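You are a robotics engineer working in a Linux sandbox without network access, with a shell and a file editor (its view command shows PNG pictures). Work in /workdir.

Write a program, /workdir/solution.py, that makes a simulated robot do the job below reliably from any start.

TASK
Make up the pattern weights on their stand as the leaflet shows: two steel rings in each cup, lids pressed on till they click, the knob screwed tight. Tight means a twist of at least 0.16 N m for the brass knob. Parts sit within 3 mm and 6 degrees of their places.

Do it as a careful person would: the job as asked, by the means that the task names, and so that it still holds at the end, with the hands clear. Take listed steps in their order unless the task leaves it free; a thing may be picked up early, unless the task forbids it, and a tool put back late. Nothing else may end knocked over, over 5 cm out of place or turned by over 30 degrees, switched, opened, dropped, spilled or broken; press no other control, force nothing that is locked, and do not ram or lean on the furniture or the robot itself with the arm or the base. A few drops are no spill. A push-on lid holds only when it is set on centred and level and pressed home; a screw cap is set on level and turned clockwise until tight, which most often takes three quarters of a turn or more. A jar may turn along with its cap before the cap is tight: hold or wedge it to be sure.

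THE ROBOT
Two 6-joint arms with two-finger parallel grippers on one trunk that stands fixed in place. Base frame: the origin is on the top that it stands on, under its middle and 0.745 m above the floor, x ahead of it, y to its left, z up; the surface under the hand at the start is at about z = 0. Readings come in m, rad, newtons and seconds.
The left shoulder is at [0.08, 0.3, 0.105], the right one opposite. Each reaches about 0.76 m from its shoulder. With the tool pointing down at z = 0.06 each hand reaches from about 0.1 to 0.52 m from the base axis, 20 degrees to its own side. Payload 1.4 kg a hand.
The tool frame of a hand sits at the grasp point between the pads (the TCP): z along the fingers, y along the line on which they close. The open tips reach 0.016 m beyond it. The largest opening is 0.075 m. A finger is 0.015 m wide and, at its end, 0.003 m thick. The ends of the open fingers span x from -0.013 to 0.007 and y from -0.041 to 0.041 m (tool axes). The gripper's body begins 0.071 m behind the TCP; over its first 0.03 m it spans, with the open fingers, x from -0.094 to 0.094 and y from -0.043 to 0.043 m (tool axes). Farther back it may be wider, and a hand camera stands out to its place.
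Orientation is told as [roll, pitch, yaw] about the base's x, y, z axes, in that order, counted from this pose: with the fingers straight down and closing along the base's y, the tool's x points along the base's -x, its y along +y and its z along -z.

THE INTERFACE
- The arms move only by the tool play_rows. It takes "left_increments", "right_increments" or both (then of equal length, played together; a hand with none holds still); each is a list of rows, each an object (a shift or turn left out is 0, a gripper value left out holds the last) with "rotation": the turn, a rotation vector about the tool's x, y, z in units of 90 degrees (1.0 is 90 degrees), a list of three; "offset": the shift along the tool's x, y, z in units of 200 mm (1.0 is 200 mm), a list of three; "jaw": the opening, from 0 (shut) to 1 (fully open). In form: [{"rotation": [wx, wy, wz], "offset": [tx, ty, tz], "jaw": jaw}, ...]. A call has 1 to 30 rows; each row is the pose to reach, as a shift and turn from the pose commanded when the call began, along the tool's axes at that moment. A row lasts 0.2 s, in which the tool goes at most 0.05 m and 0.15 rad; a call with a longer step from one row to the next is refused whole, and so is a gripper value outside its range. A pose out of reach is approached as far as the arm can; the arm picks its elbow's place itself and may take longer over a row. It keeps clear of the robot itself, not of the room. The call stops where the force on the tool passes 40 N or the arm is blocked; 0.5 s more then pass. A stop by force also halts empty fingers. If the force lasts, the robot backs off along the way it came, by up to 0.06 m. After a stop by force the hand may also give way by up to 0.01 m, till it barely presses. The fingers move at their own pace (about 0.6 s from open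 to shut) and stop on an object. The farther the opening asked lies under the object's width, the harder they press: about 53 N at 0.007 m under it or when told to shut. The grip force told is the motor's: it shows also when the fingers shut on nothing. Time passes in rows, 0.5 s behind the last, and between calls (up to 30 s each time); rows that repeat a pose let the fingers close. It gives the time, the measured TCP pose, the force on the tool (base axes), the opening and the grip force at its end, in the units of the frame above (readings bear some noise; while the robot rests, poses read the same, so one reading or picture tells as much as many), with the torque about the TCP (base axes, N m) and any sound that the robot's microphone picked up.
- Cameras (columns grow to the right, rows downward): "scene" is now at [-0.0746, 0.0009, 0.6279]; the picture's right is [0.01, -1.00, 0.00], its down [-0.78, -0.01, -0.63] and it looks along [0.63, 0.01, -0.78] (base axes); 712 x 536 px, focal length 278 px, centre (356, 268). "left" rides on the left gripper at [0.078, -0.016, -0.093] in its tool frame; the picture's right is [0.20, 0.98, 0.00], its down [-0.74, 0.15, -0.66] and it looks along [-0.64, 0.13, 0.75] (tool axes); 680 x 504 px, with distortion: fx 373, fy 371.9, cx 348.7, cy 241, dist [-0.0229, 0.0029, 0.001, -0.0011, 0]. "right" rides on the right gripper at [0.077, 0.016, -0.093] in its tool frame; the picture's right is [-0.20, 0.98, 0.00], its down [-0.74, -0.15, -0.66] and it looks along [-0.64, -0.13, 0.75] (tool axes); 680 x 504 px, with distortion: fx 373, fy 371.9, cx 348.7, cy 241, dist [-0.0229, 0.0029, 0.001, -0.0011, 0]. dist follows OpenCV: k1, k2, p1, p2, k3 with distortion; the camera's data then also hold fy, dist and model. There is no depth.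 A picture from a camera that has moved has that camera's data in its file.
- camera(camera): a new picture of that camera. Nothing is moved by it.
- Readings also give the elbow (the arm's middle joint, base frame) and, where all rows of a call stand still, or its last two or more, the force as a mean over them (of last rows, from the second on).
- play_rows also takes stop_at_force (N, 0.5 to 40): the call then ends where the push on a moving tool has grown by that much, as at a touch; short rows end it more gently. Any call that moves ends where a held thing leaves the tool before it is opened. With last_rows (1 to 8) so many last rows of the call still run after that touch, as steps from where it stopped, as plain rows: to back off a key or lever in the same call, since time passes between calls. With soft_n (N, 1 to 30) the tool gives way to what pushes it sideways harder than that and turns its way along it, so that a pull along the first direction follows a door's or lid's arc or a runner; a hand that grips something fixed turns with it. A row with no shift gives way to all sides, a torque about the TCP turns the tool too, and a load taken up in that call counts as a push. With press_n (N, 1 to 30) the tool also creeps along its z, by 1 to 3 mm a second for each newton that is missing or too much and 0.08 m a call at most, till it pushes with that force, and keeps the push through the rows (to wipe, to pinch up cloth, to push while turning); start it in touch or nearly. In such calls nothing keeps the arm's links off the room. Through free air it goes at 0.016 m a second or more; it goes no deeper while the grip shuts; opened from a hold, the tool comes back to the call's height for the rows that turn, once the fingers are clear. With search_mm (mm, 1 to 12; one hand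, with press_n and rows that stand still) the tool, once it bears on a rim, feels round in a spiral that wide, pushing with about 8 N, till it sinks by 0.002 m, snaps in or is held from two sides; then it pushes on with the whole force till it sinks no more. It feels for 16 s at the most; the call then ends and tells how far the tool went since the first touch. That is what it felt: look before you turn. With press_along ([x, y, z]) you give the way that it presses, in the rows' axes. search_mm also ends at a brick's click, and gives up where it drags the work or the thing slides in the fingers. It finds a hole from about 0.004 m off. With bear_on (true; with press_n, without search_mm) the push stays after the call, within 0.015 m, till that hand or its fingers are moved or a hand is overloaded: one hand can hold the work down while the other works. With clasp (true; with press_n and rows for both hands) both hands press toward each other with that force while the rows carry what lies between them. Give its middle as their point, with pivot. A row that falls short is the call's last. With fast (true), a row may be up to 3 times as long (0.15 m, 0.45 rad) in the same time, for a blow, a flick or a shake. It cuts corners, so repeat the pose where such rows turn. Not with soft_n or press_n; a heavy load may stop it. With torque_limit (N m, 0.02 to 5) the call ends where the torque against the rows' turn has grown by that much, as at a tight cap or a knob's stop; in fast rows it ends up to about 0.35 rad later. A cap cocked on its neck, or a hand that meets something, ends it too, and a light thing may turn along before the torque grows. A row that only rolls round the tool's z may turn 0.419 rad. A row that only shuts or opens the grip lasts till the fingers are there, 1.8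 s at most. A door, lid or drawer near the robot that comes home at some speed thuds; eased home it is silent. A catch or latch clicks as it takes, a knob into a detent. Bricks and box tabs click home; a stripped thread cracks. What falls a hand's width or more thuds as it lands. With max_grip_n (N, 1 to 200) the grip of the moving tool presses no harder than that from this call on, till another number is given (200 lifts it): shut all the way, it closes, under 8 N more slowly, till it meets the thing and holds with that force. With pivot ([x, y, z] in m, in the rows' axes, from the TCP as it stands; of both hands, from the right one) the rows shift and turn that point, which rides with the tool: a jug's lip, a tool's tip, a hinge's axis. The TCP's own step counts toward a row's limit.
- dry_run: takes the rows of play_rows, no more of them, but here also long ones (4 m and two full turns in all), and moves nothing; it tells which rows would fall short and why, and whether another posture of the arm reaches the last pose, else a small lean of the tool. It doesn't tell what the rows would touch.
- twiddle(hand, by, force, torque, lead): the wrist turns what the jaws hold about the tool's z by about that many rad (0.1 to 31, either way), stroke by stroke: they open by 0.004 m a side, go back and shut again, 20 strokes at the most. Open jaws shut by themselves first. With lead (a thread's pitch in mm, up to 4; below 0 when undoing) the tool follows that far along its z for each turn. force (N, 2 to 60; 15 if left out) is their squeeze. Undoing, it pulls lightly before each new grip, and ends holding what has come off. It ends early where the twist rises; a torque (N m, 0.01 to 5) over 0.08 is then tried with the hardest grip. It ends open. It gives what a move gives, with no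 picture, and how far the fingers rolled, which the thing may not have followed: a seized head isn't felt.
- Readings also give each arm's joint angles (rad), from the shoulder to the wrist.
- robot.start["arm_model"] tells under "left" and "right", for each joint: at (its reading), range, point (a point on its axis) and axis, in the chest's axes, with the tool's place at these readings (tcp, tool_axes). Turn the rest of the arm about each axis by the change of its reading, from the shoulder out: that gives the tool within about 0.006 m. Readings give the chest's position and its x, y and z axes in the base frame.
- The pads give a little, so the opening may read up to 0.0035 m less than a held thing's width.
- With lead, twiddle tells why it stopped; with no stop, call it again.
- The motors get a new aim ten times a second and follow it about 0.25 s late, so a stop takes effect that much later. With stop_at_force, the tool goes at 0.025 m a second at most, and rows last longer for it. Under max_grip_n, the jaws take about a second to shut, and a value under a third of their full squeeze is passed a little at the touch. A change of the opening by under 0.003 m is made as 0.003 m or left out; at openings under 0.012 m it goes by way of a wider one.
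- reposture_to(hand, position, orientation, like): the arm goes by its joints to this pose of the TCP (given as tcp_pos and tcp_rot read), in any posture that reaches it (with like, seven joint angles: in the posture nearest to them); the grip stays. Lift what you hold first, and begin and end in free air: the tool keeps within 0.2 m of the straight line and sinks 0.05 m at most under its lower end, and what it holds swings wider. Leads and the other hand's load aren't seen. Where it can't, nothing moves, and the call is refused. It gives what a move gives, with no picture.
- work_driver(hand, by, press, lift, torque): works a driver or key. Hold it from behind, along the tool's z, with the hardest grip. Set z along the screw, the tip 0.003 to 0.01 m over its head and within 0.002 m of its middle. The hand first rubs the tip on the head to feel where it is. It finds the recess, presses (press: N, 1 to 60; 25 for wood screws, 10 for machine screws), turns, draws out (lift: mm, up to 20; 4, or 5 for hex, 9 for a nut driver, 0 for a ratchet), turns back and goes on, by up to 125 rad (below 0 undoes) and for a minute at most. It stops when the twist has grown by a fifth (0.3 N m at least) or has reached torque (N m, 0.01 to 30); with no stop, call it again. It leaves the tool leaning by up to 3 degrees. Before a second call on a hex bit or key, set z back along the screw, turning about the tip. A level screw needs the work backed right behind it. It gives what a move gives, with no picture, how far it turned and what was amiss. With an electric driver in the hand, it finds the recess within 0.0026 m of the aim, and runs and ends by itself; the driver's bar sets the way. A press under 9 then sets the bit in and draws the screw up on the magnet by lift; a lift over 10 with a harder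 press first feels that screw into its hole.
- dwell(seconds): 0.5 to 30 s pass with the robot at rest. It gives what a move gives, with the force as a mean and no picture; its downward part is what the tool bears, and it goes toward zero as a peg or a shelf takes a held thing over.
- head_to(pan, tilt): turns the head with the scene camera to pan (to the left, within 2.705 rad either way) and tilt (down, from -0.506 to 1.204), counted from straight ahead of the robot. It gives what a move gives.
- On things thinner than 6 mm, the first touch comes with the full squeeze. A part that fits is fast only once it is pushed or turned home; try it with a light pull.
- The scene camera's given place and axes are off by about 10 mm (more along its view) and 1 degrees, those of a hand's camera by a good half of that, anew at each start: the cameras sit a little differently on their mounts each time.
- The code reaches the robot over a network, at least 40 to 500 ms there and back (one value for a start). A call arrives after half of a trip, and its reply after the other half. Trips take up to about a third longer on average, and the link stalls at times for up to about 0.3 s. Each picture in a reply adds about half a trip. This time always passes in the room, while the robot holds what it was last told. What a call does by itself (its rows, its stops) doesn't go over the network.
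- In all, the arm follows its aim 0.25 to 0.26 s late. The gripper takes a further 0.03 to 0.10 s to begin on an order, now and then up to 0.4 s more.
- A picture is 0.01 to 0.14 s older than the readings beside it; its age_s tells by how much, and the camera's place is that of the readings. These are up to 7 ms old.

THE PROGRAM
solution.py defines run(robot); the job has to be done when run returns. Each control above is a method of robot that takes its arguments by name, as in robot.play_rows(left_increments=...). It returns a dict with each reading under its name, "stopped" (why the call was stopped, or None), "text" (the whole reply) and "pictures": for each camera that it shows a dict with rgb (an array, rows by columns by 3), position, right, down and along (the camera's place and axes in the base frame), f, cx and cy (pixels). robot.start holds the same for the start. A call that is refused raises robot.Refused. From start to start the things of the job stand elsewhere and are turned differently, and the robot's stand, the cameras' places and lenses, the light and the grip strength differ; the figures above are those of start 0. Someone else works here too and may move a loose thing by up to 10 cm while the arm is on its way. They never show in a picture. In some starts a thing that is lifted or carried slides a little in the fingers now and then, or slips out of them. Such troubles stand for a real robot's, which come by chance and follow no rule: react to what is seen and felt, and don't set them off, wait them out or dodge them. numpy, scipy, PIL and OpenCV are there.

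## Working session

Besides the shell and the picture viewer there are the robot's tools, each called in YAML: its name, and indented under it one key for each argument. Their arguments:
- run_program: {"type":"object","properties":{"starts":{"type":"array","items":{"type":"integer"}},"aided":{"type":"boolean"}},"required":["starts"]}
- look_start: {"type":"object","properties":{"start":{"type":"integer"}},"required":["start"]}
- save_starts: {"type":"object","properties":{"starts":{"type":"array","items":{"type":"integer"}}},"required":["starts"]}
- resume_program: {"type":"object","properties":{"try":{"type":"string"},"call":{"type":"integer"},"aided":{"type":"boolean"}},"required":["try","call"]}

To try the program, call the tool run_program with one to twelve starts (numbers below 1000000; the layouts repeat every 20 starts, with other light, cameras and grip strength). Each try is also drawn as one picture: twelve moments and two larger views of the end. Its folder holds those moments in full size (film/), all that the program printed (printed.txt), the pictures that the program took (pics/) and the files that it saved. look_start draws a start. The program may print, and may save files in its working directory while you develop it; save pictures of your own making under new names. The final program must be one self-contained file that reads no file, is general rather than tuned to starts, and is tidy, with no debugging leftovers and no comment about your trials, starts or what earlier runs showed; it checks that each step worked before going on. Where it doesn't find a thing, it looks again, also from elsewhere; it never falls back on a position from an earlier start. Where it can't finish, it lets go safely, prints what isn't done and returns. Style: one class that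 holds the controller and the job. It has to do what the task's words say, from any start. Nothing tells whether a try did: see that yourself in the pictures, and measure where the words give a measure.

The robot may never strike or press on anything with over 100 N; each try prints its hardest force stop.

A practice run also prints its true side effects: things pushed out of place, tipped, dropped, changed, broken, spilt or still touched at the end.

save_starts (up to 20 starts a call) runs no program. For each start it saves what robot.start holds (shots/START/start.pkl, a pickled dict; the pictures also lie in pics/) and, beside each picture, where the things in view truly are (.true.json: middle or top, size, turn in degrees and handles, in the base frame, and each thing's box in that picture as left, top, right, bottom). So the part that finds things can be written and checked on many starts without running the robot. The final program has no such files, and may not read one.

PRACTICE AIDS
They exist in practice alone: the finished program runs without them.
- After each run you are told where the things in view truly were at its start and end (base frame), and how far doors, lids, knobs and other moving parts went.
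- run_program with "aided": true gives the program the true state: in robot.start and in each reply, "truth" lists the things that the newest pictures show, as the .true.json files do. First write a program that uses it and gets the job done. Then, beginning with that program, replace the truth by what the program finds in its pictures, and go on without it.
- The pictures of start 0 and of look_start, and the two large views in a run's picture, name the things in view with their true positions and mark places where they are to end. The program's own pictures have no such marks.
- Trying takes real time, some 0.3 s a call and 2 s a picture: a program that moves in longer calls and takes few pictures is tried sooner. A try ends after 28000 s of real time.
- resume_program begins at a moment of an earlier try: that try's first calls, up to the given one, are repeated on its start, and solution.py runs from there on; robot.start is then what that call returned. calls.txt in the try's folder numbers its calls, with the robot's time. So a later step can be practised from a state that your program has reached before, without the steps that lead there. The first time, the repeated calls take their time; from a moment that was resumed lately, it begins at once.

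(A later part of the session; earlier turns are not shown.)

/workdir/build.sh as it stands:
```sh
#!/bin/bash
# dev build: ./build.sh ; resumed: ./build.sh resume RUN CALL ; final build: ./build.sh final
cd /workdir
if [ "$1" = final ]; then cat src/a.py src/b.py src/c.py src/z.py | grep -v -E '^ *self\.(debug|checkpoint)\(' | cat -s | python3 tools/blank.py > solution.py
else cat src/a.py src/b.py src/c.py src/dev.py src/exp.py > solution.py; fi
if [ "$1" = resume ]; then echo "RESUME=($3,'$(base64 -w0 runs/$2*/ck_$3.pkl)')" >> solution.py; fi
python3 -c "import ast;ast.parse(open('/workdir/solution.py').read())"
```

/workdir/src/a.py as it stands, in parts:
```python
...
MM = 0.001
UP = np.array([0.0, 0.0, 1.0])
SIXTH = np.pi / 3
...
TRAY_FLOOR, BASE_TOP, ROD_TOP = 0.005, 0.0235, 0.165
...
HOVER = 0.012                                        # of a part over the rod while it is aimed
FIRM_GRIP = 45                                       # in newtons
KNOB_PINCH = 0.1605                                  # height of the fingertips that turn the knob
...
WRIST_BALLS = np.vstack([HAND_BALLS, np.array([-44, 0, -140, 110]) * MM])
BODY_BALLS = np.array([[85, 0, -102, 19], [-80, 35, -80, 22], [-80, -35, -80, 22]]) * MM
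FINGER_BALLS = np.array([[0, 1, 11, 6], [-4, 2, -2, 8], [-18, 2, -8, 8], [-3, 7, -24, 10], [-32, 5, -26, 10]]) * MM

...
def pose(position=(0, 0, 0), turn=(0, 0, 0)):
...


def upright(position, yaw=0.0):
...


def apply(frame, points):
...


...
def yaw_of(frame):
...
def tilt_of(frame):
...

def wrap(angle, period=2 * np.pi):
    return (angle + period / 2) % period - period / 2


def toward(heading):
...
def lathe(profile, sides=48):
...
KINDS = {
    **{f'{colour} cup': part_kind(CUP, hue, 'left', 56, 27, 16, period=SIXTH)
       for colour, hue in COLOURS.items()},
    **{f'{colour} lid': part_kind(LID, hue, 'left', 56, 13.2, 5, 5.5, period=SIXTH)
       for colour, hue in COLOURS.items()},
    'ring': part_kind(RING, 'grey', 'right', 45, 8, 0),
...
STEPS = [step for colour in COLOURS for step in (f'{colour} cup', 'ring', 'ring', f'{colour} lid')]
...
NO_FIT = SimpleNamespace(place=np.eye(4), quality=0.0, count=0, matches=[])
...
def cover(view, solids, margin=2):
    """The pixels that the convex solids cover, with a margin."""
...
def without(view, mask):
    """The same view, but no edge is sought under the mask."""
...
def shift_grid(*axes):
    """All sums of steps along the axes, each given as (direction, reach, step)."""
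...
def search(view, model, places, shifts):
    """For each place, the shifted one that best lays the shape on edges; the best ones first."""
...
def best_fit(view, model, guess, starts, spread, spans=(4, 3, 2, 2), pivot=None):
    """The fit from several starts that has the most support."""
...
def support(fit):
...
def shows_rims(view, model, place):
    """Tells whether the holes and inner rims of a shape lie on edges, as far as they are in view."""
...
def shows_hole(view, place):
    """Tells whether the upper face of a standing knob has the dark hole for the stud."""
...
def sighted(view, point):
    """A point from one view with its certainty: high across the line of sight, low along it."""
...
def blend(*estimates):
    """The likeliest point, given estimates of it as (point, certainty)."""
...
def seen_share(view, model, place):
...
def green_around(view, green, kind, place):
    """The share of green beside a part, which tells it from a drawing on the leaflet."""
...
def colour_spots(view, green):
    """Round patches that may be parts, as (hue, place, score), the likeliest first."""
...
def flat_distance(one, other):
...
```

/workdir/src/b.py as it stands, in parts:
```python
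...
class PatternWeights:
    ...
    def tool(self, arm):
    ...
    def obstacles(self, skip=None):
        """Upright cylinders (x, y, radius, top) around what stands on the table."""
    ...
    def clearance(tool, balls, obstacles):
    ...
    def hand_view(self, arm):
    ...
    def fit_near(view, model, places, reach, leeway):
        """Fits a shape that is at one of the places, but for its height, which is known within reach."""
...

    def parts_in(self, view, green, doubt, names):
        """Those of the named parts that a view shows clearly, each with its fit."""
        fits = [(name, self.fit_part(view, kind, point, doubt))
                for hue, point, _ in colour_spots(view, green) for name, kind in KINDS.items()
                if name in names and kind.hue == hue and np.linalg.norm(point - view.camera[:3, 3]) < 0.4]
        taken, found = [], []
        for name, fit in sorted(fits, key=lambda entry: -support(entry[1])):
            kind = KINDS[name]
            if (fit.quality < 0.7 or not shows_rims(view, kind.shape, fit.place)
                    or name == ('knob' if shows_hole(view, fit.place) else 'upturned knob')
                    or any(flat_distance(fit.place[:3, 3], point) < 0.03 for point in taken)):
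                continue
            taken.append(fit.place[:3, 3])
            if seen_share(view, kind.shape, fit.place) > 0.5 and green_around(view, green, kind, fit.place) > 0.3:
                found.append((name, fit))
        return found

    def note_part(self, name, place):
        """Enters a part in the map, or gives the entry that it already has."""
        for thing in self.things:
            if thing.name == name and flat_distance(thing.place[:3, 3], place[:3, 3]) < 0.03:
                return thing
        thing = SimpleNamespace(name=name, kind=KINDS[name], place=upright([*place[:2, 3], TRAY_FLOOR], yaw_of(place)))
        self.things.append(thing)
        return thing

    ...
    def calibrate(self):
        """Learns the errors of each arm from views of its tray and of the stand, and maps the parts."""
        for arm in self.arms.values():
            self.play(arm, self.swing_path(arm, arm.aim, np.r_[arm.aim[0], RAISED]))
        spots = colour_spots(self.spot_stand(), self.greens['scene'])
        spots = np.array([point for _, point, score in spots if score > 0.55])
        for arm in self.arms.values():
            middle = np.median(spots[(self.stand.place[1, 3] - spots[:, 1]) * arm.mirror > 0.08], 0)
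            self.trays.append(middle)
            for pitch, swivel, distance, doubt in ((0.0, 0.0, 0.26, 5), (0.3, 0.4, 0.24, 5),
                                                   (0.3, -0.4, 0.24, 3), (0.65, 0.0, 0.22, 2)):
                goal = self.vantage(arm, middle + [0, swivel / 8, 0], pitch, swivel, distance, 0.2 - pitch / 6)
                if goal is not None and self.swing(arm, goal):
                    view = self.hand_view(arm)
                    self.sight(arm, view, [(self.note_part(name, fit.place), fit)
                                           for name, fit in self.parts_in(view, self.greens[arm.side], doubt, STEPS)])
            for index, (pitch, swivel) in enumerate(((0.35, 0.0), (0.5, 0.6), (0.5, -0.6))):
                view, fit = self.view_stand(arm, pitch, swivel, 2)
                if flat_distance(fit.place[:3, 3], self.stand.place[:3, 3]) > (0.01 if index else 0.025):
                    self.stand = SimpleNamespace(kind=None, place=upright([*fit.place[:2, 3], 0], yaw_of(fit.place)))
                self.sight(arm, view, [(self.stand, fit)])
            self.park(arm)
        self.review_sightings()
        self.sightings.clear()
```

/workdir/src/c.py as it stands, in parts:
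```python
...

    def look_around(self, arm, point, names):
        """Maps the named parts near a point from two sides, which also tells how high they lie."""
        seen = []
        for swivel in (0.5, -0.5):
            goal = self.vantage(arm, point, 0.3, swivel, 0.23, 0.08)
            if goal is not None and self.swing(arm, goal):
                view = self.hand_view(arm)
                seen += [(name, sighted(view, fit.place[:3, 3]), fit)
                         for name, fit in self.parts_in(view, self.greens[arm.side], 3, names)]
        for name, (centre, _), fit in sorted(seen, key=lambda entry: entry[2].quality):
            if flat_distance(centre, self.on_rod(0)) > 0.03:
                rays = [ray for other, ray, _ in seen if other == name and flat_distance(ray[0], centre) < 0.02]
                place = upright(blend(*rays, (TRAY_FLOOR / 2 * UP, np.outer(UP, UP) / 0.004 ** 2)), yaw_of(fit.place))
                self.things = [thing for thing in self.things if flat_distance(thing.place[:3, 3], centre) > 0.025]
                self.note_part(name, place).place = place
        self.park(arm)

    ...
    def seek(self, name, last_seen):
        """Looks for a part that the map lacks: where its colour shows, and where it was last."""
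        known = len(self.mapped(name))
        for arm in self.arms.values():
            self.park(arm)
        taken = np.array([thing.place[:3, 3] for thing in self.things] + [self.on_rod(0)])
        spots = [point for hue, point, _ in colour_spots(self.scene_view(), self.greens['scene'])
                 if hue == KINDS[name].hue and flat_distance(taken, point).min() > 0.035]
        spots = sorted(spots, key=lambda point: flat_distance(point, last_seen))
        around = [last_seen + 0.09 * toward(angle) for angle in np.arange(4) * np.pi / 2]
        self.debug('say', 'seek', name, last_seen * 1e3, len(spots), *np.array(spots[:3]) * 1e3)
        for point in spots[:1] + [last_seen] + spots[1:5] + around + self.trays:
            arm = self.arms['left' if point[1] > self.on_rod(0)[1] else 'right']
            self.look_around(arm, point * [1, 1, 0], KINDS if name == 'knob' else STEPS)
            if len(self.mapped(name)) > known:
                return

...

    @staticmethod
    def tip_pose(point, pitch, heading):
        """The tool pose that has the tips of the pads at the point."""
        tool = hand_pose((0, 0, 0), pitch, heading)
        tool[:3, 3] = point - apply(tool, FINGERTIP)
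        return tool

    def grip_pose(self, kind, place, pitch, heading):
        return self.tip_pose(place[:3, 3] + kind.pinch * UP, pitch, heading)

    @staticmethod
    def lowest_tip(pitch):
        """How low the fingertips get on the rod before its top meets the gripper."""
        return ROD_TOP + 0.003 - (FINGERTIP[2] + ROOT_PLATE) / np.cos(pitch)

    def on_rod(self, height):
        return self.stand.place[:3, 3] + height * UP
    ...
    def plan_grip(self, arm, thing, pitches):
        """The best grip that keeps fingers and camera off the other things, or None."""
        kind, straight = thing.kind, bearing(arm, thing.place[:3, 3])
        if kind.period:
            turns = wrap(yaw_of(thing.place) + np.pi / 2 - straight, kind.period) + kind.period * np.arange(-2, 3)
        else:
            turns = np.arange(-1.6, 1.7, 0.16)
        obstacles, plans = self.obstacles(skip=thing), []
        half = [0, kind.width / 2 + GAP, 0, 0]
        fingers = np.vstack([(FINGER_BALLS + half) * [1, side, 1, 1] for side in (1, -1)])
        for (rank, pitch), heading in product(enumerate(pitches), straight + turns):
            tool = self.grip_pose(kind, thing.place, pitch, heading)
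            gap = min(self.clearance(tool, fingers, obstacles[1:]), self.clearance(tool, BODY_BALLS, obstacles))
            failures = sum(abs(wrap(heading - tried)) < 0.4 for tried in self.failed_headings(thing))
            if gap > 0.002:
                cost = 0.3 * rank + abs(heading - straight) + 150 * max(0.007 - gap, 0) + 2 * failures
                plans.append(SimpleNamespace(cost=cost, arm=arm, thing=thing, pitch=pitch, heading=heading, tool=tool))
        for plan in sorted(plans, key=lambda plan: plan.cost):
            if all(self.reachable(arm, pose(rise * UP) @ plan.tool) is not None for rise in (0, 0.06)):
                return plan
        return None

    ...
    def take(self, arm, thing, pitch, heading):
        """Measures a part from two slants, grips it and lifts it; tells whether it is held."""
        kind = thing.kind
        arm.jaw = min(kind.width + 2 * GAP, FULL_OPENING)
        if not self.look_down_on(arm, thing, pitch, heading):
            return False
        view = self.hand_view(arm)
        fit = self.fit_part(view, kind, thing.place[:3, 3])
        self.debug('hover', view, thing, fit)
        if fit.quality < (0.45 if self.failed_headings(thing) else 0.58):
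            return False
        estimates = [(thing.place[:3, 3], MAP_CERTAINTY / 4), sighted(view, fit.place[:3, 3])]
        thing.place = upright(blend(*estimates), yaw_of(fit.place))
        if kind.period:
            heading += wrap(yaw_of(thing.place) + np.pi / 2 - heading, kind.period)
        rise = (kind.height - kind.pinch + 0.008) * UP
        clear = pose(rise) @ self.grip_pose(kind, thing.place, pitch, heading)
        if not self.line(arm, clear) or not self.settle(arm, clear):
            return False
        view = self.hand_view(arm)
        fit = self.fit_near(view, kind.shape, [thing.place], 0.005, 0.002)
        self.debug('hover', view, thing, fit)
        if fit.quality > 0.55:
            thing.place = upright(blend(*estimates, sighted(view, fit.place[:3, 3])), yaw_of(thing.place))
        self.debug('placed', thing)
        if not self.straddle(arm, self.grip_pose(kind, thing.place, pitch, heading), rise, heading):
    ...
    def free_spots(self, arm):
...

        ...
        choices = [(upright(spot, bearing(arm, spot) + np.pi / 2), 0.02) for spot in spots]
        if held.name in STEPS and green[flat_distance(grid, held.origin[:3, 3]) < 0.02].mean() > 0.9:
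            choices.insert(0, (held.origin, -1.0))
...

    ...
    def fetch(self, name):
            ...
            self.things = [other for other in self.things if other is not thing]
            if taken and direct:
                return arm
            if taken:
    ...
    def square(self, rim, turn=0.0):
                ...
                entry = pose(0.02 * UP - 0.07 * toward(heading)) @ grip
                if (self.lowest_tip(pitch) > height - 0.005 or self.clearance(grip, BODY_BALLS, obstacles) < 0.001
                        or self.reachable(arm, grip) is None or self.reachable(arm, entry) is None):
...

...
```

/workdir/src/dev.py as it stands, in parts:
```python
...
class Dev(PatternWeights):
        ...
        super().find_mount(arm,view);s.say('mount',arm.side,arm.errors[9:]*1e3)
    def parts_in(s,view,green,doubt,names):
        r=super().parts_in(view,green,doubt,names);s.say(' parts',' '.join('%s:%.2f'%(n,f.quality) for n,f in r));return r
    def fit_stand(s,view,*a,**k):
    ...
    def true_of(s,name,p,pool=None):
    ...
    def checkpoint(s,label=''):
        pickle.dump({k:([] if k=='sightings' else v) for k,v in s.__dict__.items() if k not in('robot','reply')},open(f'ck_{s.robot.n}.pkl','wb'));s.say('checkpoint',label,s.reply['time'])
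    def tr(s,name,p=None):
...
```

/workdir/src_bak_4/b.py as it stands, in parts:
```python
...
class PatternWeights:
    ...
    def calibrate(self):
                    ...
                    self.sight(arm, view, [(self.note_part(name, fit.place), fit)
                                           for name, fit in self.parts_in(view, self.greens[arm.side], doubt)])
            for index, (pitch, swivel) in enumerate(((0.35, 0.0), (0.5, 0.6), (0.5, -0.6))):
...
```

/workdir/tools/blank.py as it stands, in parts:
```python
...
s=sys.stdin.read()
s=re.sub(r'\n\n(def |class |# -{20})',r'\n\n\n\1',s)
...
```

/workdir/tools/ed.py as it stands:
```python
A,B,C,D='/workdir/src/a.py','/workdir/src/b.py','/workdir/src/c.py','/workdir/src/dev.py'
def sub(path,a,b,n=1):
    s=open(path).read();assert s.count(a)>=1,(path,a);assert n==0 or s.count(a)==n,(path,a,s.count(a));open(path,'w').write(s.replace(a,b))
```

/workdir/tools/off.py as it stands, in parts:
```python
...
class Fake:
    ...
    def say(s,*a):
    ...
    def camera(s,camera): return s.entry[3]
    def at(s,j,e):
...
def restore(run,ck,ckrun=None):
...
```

```bash
cd /workdir; for d in runs/063_*; do echo "== $d"; grep -E "SCENARIO|RESULT|Traceback|Error|FAILED" $d/log.txt | cut -c1-150; done
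```

```text
== runs/063_start0
[66] SCENARIO base [387.2  19.3  53. ] [(378, 19, 28, 0)]
[151] RESULT base FAILED not found
[169] SCENARIO overlap [ 335.5 -108.    48. ] [(334, -105, 17, 0), (378, 19, 28, 0)]
[203] RESULT overlap ok [('ring', 394, 79, 181, -58.0, 1)]
[212] SCENARIO rim out [374.7 -80.   35. ] [(371, -78, 12, 25), (378, 19, 28, 0)]
[212] Traceback (most recent call last):
    j.say('SCENARIO',label,p*1e3,rings());j.checkpoint(label)
AttributeError: Can't get local object 'experiment.<locals>.<lambda>'
== runs/063_start1
[65] SCENARIO rim in [ 371.9 -173.5   35. ] [(376, -174, 15, 17)]
[140] RESULT rim in FAILED not found
[157] SCENARIO base [361.6 -92.7  53. ] [(376, -174, 15, 17), (368, -90, 28, 0)]
[238] RESULT base FAILED not found
[257] SCENARIO overlap [ 423.7 -183.    48. ] [(376, -174, 15, 17), (368, -90, 28, 0), (429, -180, 17, 0)]
[288] RESULT overlap ok [('ring', 356, -32, 181, -62.0, 3)]
[297] SCENARIO rim out [ 370.3 -155.6   35. ] [(377, -185, 13, 12), (368, -90, 28, 0), (374, -148, 15, 33)]
[297] Traceback (most recent call last):
    j.say('SCENARIO',label,p*1e3,rings());j.checkpoint(label)
AttributeError: Can't get local object 'experiment.<locals>.<lambda>'
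== runs/063_start2
[66] SCENARIO rim out [355.3 -64.   35. ] [(355, -61, 13, 25)]
[153] RESULT rim out FAILED not found
[172] SCENARIO base edge [332.5 -23.4  53. ] [(357, -59, 12, 23), (329, -40, 13, 153)]
[252] RESULT base edge FAILED not found
[271] SCENARIO rim in [351.3 -81.6  35. ] [(358, -58, 12, 22), (329, -39, 13, 154), (344, -89, 19, 30)]
[355] RESULT rim in FAILED not found
[376] SCENARIO base [329.1  18.5  53. ] [(358, -58, 12, 22), (329, -39, 13, 154), (331, 19, 28, 0), (344, -89, 19, 30)]
[457] RESULT base FAILED not found
[477] SCENARIO overlap [ 362.6 -242.6   48. ] [(358, -58, 12, 22), (365, -238, 15, 16), (329, -39, 13, 154), (331, 19, 28, 0), (340, -92, 17, 26)]
[561] RESULT overlap FAILED not found
== runs/063_start7
[63] SCENARIO base edge [ 370.8 -108.1   53. ] [(377, -132, 11, 160)]
[140] RESULT base edge FAILED not found
[156] SCENARIO rim in [ 349.6 -161.    35. ] [(380, -126, 4, 180), (352, -167, 14, 14)]
[168]    TAKE FAILED 0.0592
[204] RESULT rim in ok [('ring', 359, -6, 180, 53.0, 179)]
[212] SCENARIO base [366.3 -66.3  53. ] [(366, -63, 28, 180), (353, -169, 14, 13)]
[212] Traceback (most recent call last):
    j.say('SCENARIO',label,p*1e3,rings());j.checkpoint(label)
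AttributeError: Can't get local object 'experiment.<locals>.<lambda>'
== runs/063_start8
[69] SCENARIO overlap [ 399.7 -153.1   48. ] [(396, -153, 17, 0)]
[101] RESULT overlap ok [('ring', 389, 20, 182, -68.0, 2)]
[110] SCENARIO rim out [ 349.5 -122.1   35. ] [(350, -119, 12, 25)]
[110] Traceback (most recent call last):
    j.say('SCENARIO',label,p*1e3,rings());j.checkpoint(label)
AttributeError: Can't get local object 'experiment.<locals>.<lambda>'
```

```bash
cd /workdir; cp -r src src_bak_7
python3 - <<'E'
import sys;sys.path.insert(0,'tools')
from ed import *
sub(A,"""BODY_BALLS = np.array([[85, 0, -102, 19], [-80, 35, -80, 22], [-80, -35, -80, 22]]) * MM
""","""CAMERA_BALLS = np.array([[85, 0, -102, 19]]) * MM
BODY_BALLS = np.vstack([CAMERA_BALLS, np.array(list(product((-80, -45, -10), (-35, 0, 35), [-80], [22]))) * MM])
""")
sub(A,"FIRM_GRIP = 45 ","LEANING = 0.12                                       # the tilt from which a part is not taken to lie flat\nFIRM_GRIP = 45 ")
sub(A,"""def wrap(angle,""","""def resting(place, position):
    \"\"\"A part turned as at the place, but at this position, and quite level unless it leans.\"\"\"
    return pose(position - place[:3, 3]) @ place if tilt_of(place) > LEANING else upright(position, yaw_of(place))


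def wrap(angle,""")
old=open(B).read();i=old.index("    @staticmethod\n    def fit_part(");k=old.index("    @staticmethod\n    def fit_near(")
sub(B,old[i:k],'''    @staticmethod
    def fit_part(view, kind, places, doubt=1.0, reach=0.012):
        """Fits a part within reach of one of the places; doubt widens the spread of height and tilt."""
        ray = places[0][:3, 3] - view.camera[:3, 3]
        step = 2.2 * np.linalg.norm(ray) / view.focal[0]
        shifts = shift_grid(((1, 0, 0), reach, step), ((0, 1, 0), reach, step))
        yaws = np.arange(0, kind.period, SIXTH / 8) if kind.period else [0.0]
        starts = search(view, kind.shape, [place @ pose(turn=yaw * UP) for place, yaw in product(places, yaws)], shifts)
        if not starts:
            return NO_FIT
        deeper = [pose(ray / ray[2] * 0.001 * doubt * k) @ starts[0] for k in (-3, -1.5, 0, 1.5, 3)]
        starts = search(view, kind.shape, deeper, shifts[np.abs(shifts).max(1) < 0.004])[:3]
        leeway = 0.008 * doubt + 0.3 * tilt_of(deeper[0])
        return best_fit(view, kind.shape, None, starts, [0.01, 0.01, 0.002 * doubt, leeway, leeway, 0.1])

''')
old=open(B).read();i=old.index("    def parts_in(");k=old.index("    def note_part(")
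sub(B,old[i:k],'''    def on_base(self, point):
        return np.all(np.abs(apply(np.linalg.inv(self.stand.place), point)[:2]) < [0.095, 0.065])

    def fallen_fits(self, view, kind, points, doubt):
        """Fits of a part that may lean on something at one of the points, or lie on the stand's base."""
        leans = [tilt * toward(angle) for tilt in (0.3, 0.5) for angle in np.arange(8) * np.pi / 4]
        fits = [self.fit_part(view, kind, [pose([*point[:2], 0.011], lean) for lean in leans], doubt)
                for point in points if kind.height < kind.width / 4]
        stack = apply(self.stand.place, lathe([(33, BASE_TOP / MM), (33, self.stack_top / MM)]))
        bare = without(view, cover(view, [stack]))
        ends = [self.fit_part(bare, kind, [pose(apply(self.stand.place, [x, 0, BASE_TOP]))], reach=0.05)
                for x in (-0.045, 0.045)]
        return ([fit for fit in fits if tilt_of(fit.place) > LEANING]
                + [fit for fit in ends if self.on_base(fit.place[:3, 3])])

    def parts_in(self, view, green, doubt, lost=None):
        """The parts that a view shows clearly, each with its fit; a lost one may lie as it has fallen."""
        spots = [spot for spot in colour_spots(view, green) if np.linalg.norm(spot[1] - view.camera[:3, 3]) < 0.4]
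        fits, taken, found = [], [], []
        for name, kind in KINDS.items():
            points, is_lost = [point for hue, point, _ in spots if hue == kind.hue], lost and name.endswith(lost)
            if name in STEPS or is_lost:
                fits += [(name, self.fit_part(view, kind, [pose([*point[:2], TRAY_FLOOR])], doubt)) for point in points]
            if is_lost:
                fits += [(name, fit) for fit in self.fallen_fits(view, kind, points, doubt)]
        for name, fit in sorted(fits, key=lambda entry: -support(entry[1])):
            kind, centre = KINDS[name], fit.place[:3, 3]
            if (fit.quality < 0.7 or not shows_rims(view, kind.shape, fit.place)
                    or name == ('knob' if shows_hole(view, fit.place) else 'upturned knob')
                    or any(flat_distance(centre, point) < 0.03 for point in taken)):
                continue
            taken.append(centre)
            if (seen_share(view, kind.shape, fit.place) > 0.5
                    and (green_around(view, green, kind, fit.place) > 0.3 or lost and self.on_base(centre))):
                found.append((name, fit))
        return found

''')
sub(B,"self.parts_in(view, self.greens[arm.side], doubt, STEPS)])","self.parts_in(view, self.greens[arm.side], doubt)])")
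sub(C,"def look_around(self, arm, point, names):\n        \"\"\"Maps the named parts near a point","def look_around(self, arm, point, lost):\n        \"\"\"Maps the parts near a point")
sub(C,"self.parts_in(view, self.greens[arm.side], 3, names)]","self.parts_in(view, self.greens[arm.side], 3, lost)]")
sub(C,"""                place = upright(blend(*rays, (TRAY_FLOOR / 2 * UP, np.outer(UP, UP) / 0.004 ** 2)), yaw_of(fit.place))
""","""                floor = BASE_TOP if self.on_base(centre) else TRAY_FLOOR / 2
                place = resting(fit.place, blend(*rays, (floor * UP, np.outer(UP, UP) / 0.004 ** 2)))
""")
sub(C,"""            arm = self.arms['left' if point[1] > self.on_rod(0)[1] else 'right']
            self.look_around(arm, point * [1, 1, 0], KINDS if name == 'knob' else STEPS)
""","""            self.look_around(self.arms['left' if point[1] > self.on_rod(0)[1] else 'right'], point * [1, 1, 0], name)
""")
sub(C,"""        around = [last_seen + 0.09 * toward(angle) for angle in np.arange(4) * np.pi / 2]
""","""        around = [last_seen + 0.09 * toward(angle) for angle in np.arange(4) * np.pi / 2]
        around += list(apply(self.stand.place, [(0.06, 0, 0), (-0.06, 0, 0)]))
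""")
sub(C,"""        obstacles, plans = self.obstacles(skip=thing), []
""","""        obstacles, plans = self.obstacles(skip=thing), []
        higher = obstacles[1:][obstacles[1:, 3] > thing.place[2, 3] + 0.004]
""")
sub(C,"gap = min(self.clearance(tool, fingers, obstacles[1:]),","gap = min(self.clearance(tool, fingers, higher),")
sub(C,"""                cost = 0.3 * rank + abs(heading - straight) + 150 * max(0.007 - gap, 0) + 2 * failures
""","""                askew = abs(tool[:3, 1] @ thing.place[:3, 2])
                cost = 0.3 * rank + abs(heading - straight) + 150 * max(0.007 - gap, 0) + 10 * askew + 2 * failures
""")
sub(C,"fit = self.fit_part(view, kind, thing.place[:3, 3])","fit = self.fit_part(view, kind, [thing.place])")
sub(C,"thing.place = upright(blend(*estimates), yaw_of(fit.place))","thing.place = resting(fit.place, blend(*estimates))")
sub(C,"thing.place = upright(blend(*estimates, sighted(view, fit.place[:3, 3])), yaw_of(thing.place))","thing.place = resting(thing.place, blend(*estimates, sighted(view, fit.place[:3, 3])))")
sub(C,"held.origin[:3, 3]) < 0.02].mean()","held.origin[:3, 3]) < 0.03].mean()")
sub(C,"            if taken and direct:\n","            if taken and direct and tilt_of(thing.place) < LEANING:\n")
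sub(C,"self.clearance(grip, BODY_BALLS, obstacles) < 0.001","self.clearance(grip, CAMERA_BALLS, obstacles) < 0.001")
sub(D,"""    def parts_in(s,view,green,doubt,names):
        r=super().parts_in(view,green,doubt,names);s.say(' parts',' '.join('%s:%.2f'%(n,f.quality) for n,f in r));return r""","""    def parts_in(s,view,green,doubt,lost=None):
        r=super().parts_in(view,green,doubt,lost);s.say(' parts',' '.join('%s:%.2f'%(n,f.quality)+('(%d,%d,%d t%d)'%(*f.place[:3,3]*1e3,np.degrees(tilt_of(f.place))) if lost and (tilt_of(f.place)>.1 or f.place[2,3]>.012) else '') for n,f in r));return r""")
sub(D,"if k not in('robot','reply')}","if k not in('robot','reply','mapped')}")
E
./build.sh; cat > tools/fallen.py <<'E'
import sys;sys.path.insert(0,'/workdir/tools')
from off import *
run,a,b=sys.argv[1],int(sys.argv[2]),int(sys.argv[3]);lost=sys.argv[4] if len(sys.argv)>4 else 'ring'
cks=sorted(int(p.split('ck_')[1][:-4]) for p in glob.glob(f'/workdir/runs/{run}*/ck_*.pkl') if os.path.getsize(p)>1000)
j,f,log=restore(run,[c for c in cks if c<=a][-1] if len(sys.argv)>4 else cks[0])
for n,e in log.items():
    if a<=n<=b and e[2]['camera']!='scene':
        side=f.at(j,e);v=j.hand_view(j.arms[side]);t=time.time();f.quiet=True
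        r=j.parts_in(v,j.greens[side],3,lost);f.quiet=False
        out=[]
        for nm,fit in r:
            q=j.true_of(nm,fit.place[:3,3],f.truth);c=apply(fit.place,[0,0,KINDS[nm].height/2])
            d=np.linalg.norm(c[:2]-q['centre'][:2])*1e3 if q else 99;tt=min(q['tilt'],180-q['tilt']) if q else -1
            if d>8 or tt>3 or tilt_of(fit.place)>.1 or c[2]>.022 and nm=='ring': out.append('%s q%.2f d%.0f z%.0f/%.0f t%.0f/%d%s'%(nm,fit.quality,d,c[2]*1e3,q['centre'][2]*1e3 if q else 0,np.degrees(tilt_of(fit.place)),tt,' FALSE' if d>12 else ''))
        print(n,side[0],len(r),'%.1fs'%(time.time()-t),' | '.join(out))
E
python3 tools/fallen.py 063_start1 66 90; python3 tools/fallen.py 063_start1 158 180
```

```text
69 r 4 1.5s ring q0.85 d3 z13/15 t17/17
72 r 8 1.7s ring q0.91 d3 z13/15 t16/17 | knob q0.88 d8 z20/15 t0/0
76 r 4 1.4s ring q0.88 d4 z15/15 t17/17 | ring q0.84 d100 z14/9 t30/0 FALSE
79 r 6 1.7s ring q0.91 d3 z13/15 t16/17
82 r 2 1.5s ring q0.87 d3 z14/15 t17/17
84 r 5 1.6s ring q0.95 d3 z13/15 t16/17
88 r 3 1.4s ring q0.84 d5 z15/15 t31/17 | ring q0.88 d118 z25/9 t36/0 FALSE
161 r 3 1.6s ring q0.87 d2 z14/15 t17/17 | ring q0.92 d3 z28/28 t0/0
164 r 4 1.5s ring q0.95 d4 z13/15 t16/17 | ring q0.98 d8 z13/9 t1/0 | ring q0.96 d10 z12/9 t0/0 | ring q0.98 d9 z12/9 t0/0
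168 r 3 1.6s ring q0.87 d2 z13/15 t17/17 | ring q0.85 d3 z27/28 t0/0
170 r 4 1.5s ring q0.99 d10 z13/9 t0/0 | ring q0.91 d3 z12/15 t16/17 | ring q0.84 d3 z27/28 t0/0
174 r 2 1.3s ring q0.75 d4 z28/28 t0/0
176 r 5 1.6s ring q0.92 d5 z14/15 t16/17 | ring q0.88 d4 z27/28 t0/0
180 r 5 1.4s ring q0.88 d3 z14/15 t18/17 | ring q0.75 d4 z28/28 t0/0
```

```bash
cd /workdir; ls; ls src src_bak_7; wc -l src/*.py; cat build.sh
```

```text
build.sh
my
pics
runs
shots
solution.py
src
src_bak_1
src_bak_2
src_bak_3
src_bak_4
src_bak_5
src_bak_6
src_bak_7
start0
tools
src:
a.py
b.py
c.py
dev.py
exp.py
exp_drag.py
exp_drop.py
exp_job.py
z.py

src_bak_7:
a.py
b.py
c.py
dev.py
exp.py
exp_drag.py
exp_drop.py
exp_job.py
z.py
   575 src/a.py
   493 src/b.py
   716 src/c.py
   106 src/dev.py
    29 src/exp.py
    19 src/exp_drag.py
    29 src/exp_drop.py
     3 src/exp_job.py
     4 src/z.py
  1974 total
#!/bin/bash
# dev build: ./build.sh ; resumed: ./build.sh resume RUN CALL ; final build: ./build.sh final
cd /workdir
if [ "$1" = final ]; then cat src/a.py src/b.py src/c.py src/z.py | grep -v -E '^ *self\.(debug|checkpoint)\(' | cat -s | python3 tools/blank.py > solution.py
else cat src/a.py src/b.py src/c.py src/dev.py src/exp.py > solution.py; fi
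if [ "$1" = resume ]; then echo "RESUME=($3,'$(base64 -w0 runs/$2*/ck_$3.pkl)')" >> solution.py; fi
python3 -c "import ast;ast.parse(open('/workdir/solution.py').read())"
final_v1 built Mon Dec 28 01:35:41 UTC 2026
053: final_v1 unaided 100-109: 9/10 (106 failed: stand moved to x=.198, white lid no click)
final_v2 = straddle tolerance + mast; built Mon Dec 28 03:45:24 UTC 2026
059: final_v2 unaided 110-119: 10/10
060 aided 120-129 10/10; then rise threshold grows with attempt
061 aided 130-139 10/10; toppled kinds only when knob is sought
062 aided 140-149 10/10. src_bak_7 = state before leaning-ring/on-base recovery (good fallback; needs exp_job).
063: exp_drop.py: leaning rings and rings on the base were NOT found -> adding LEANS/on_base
```

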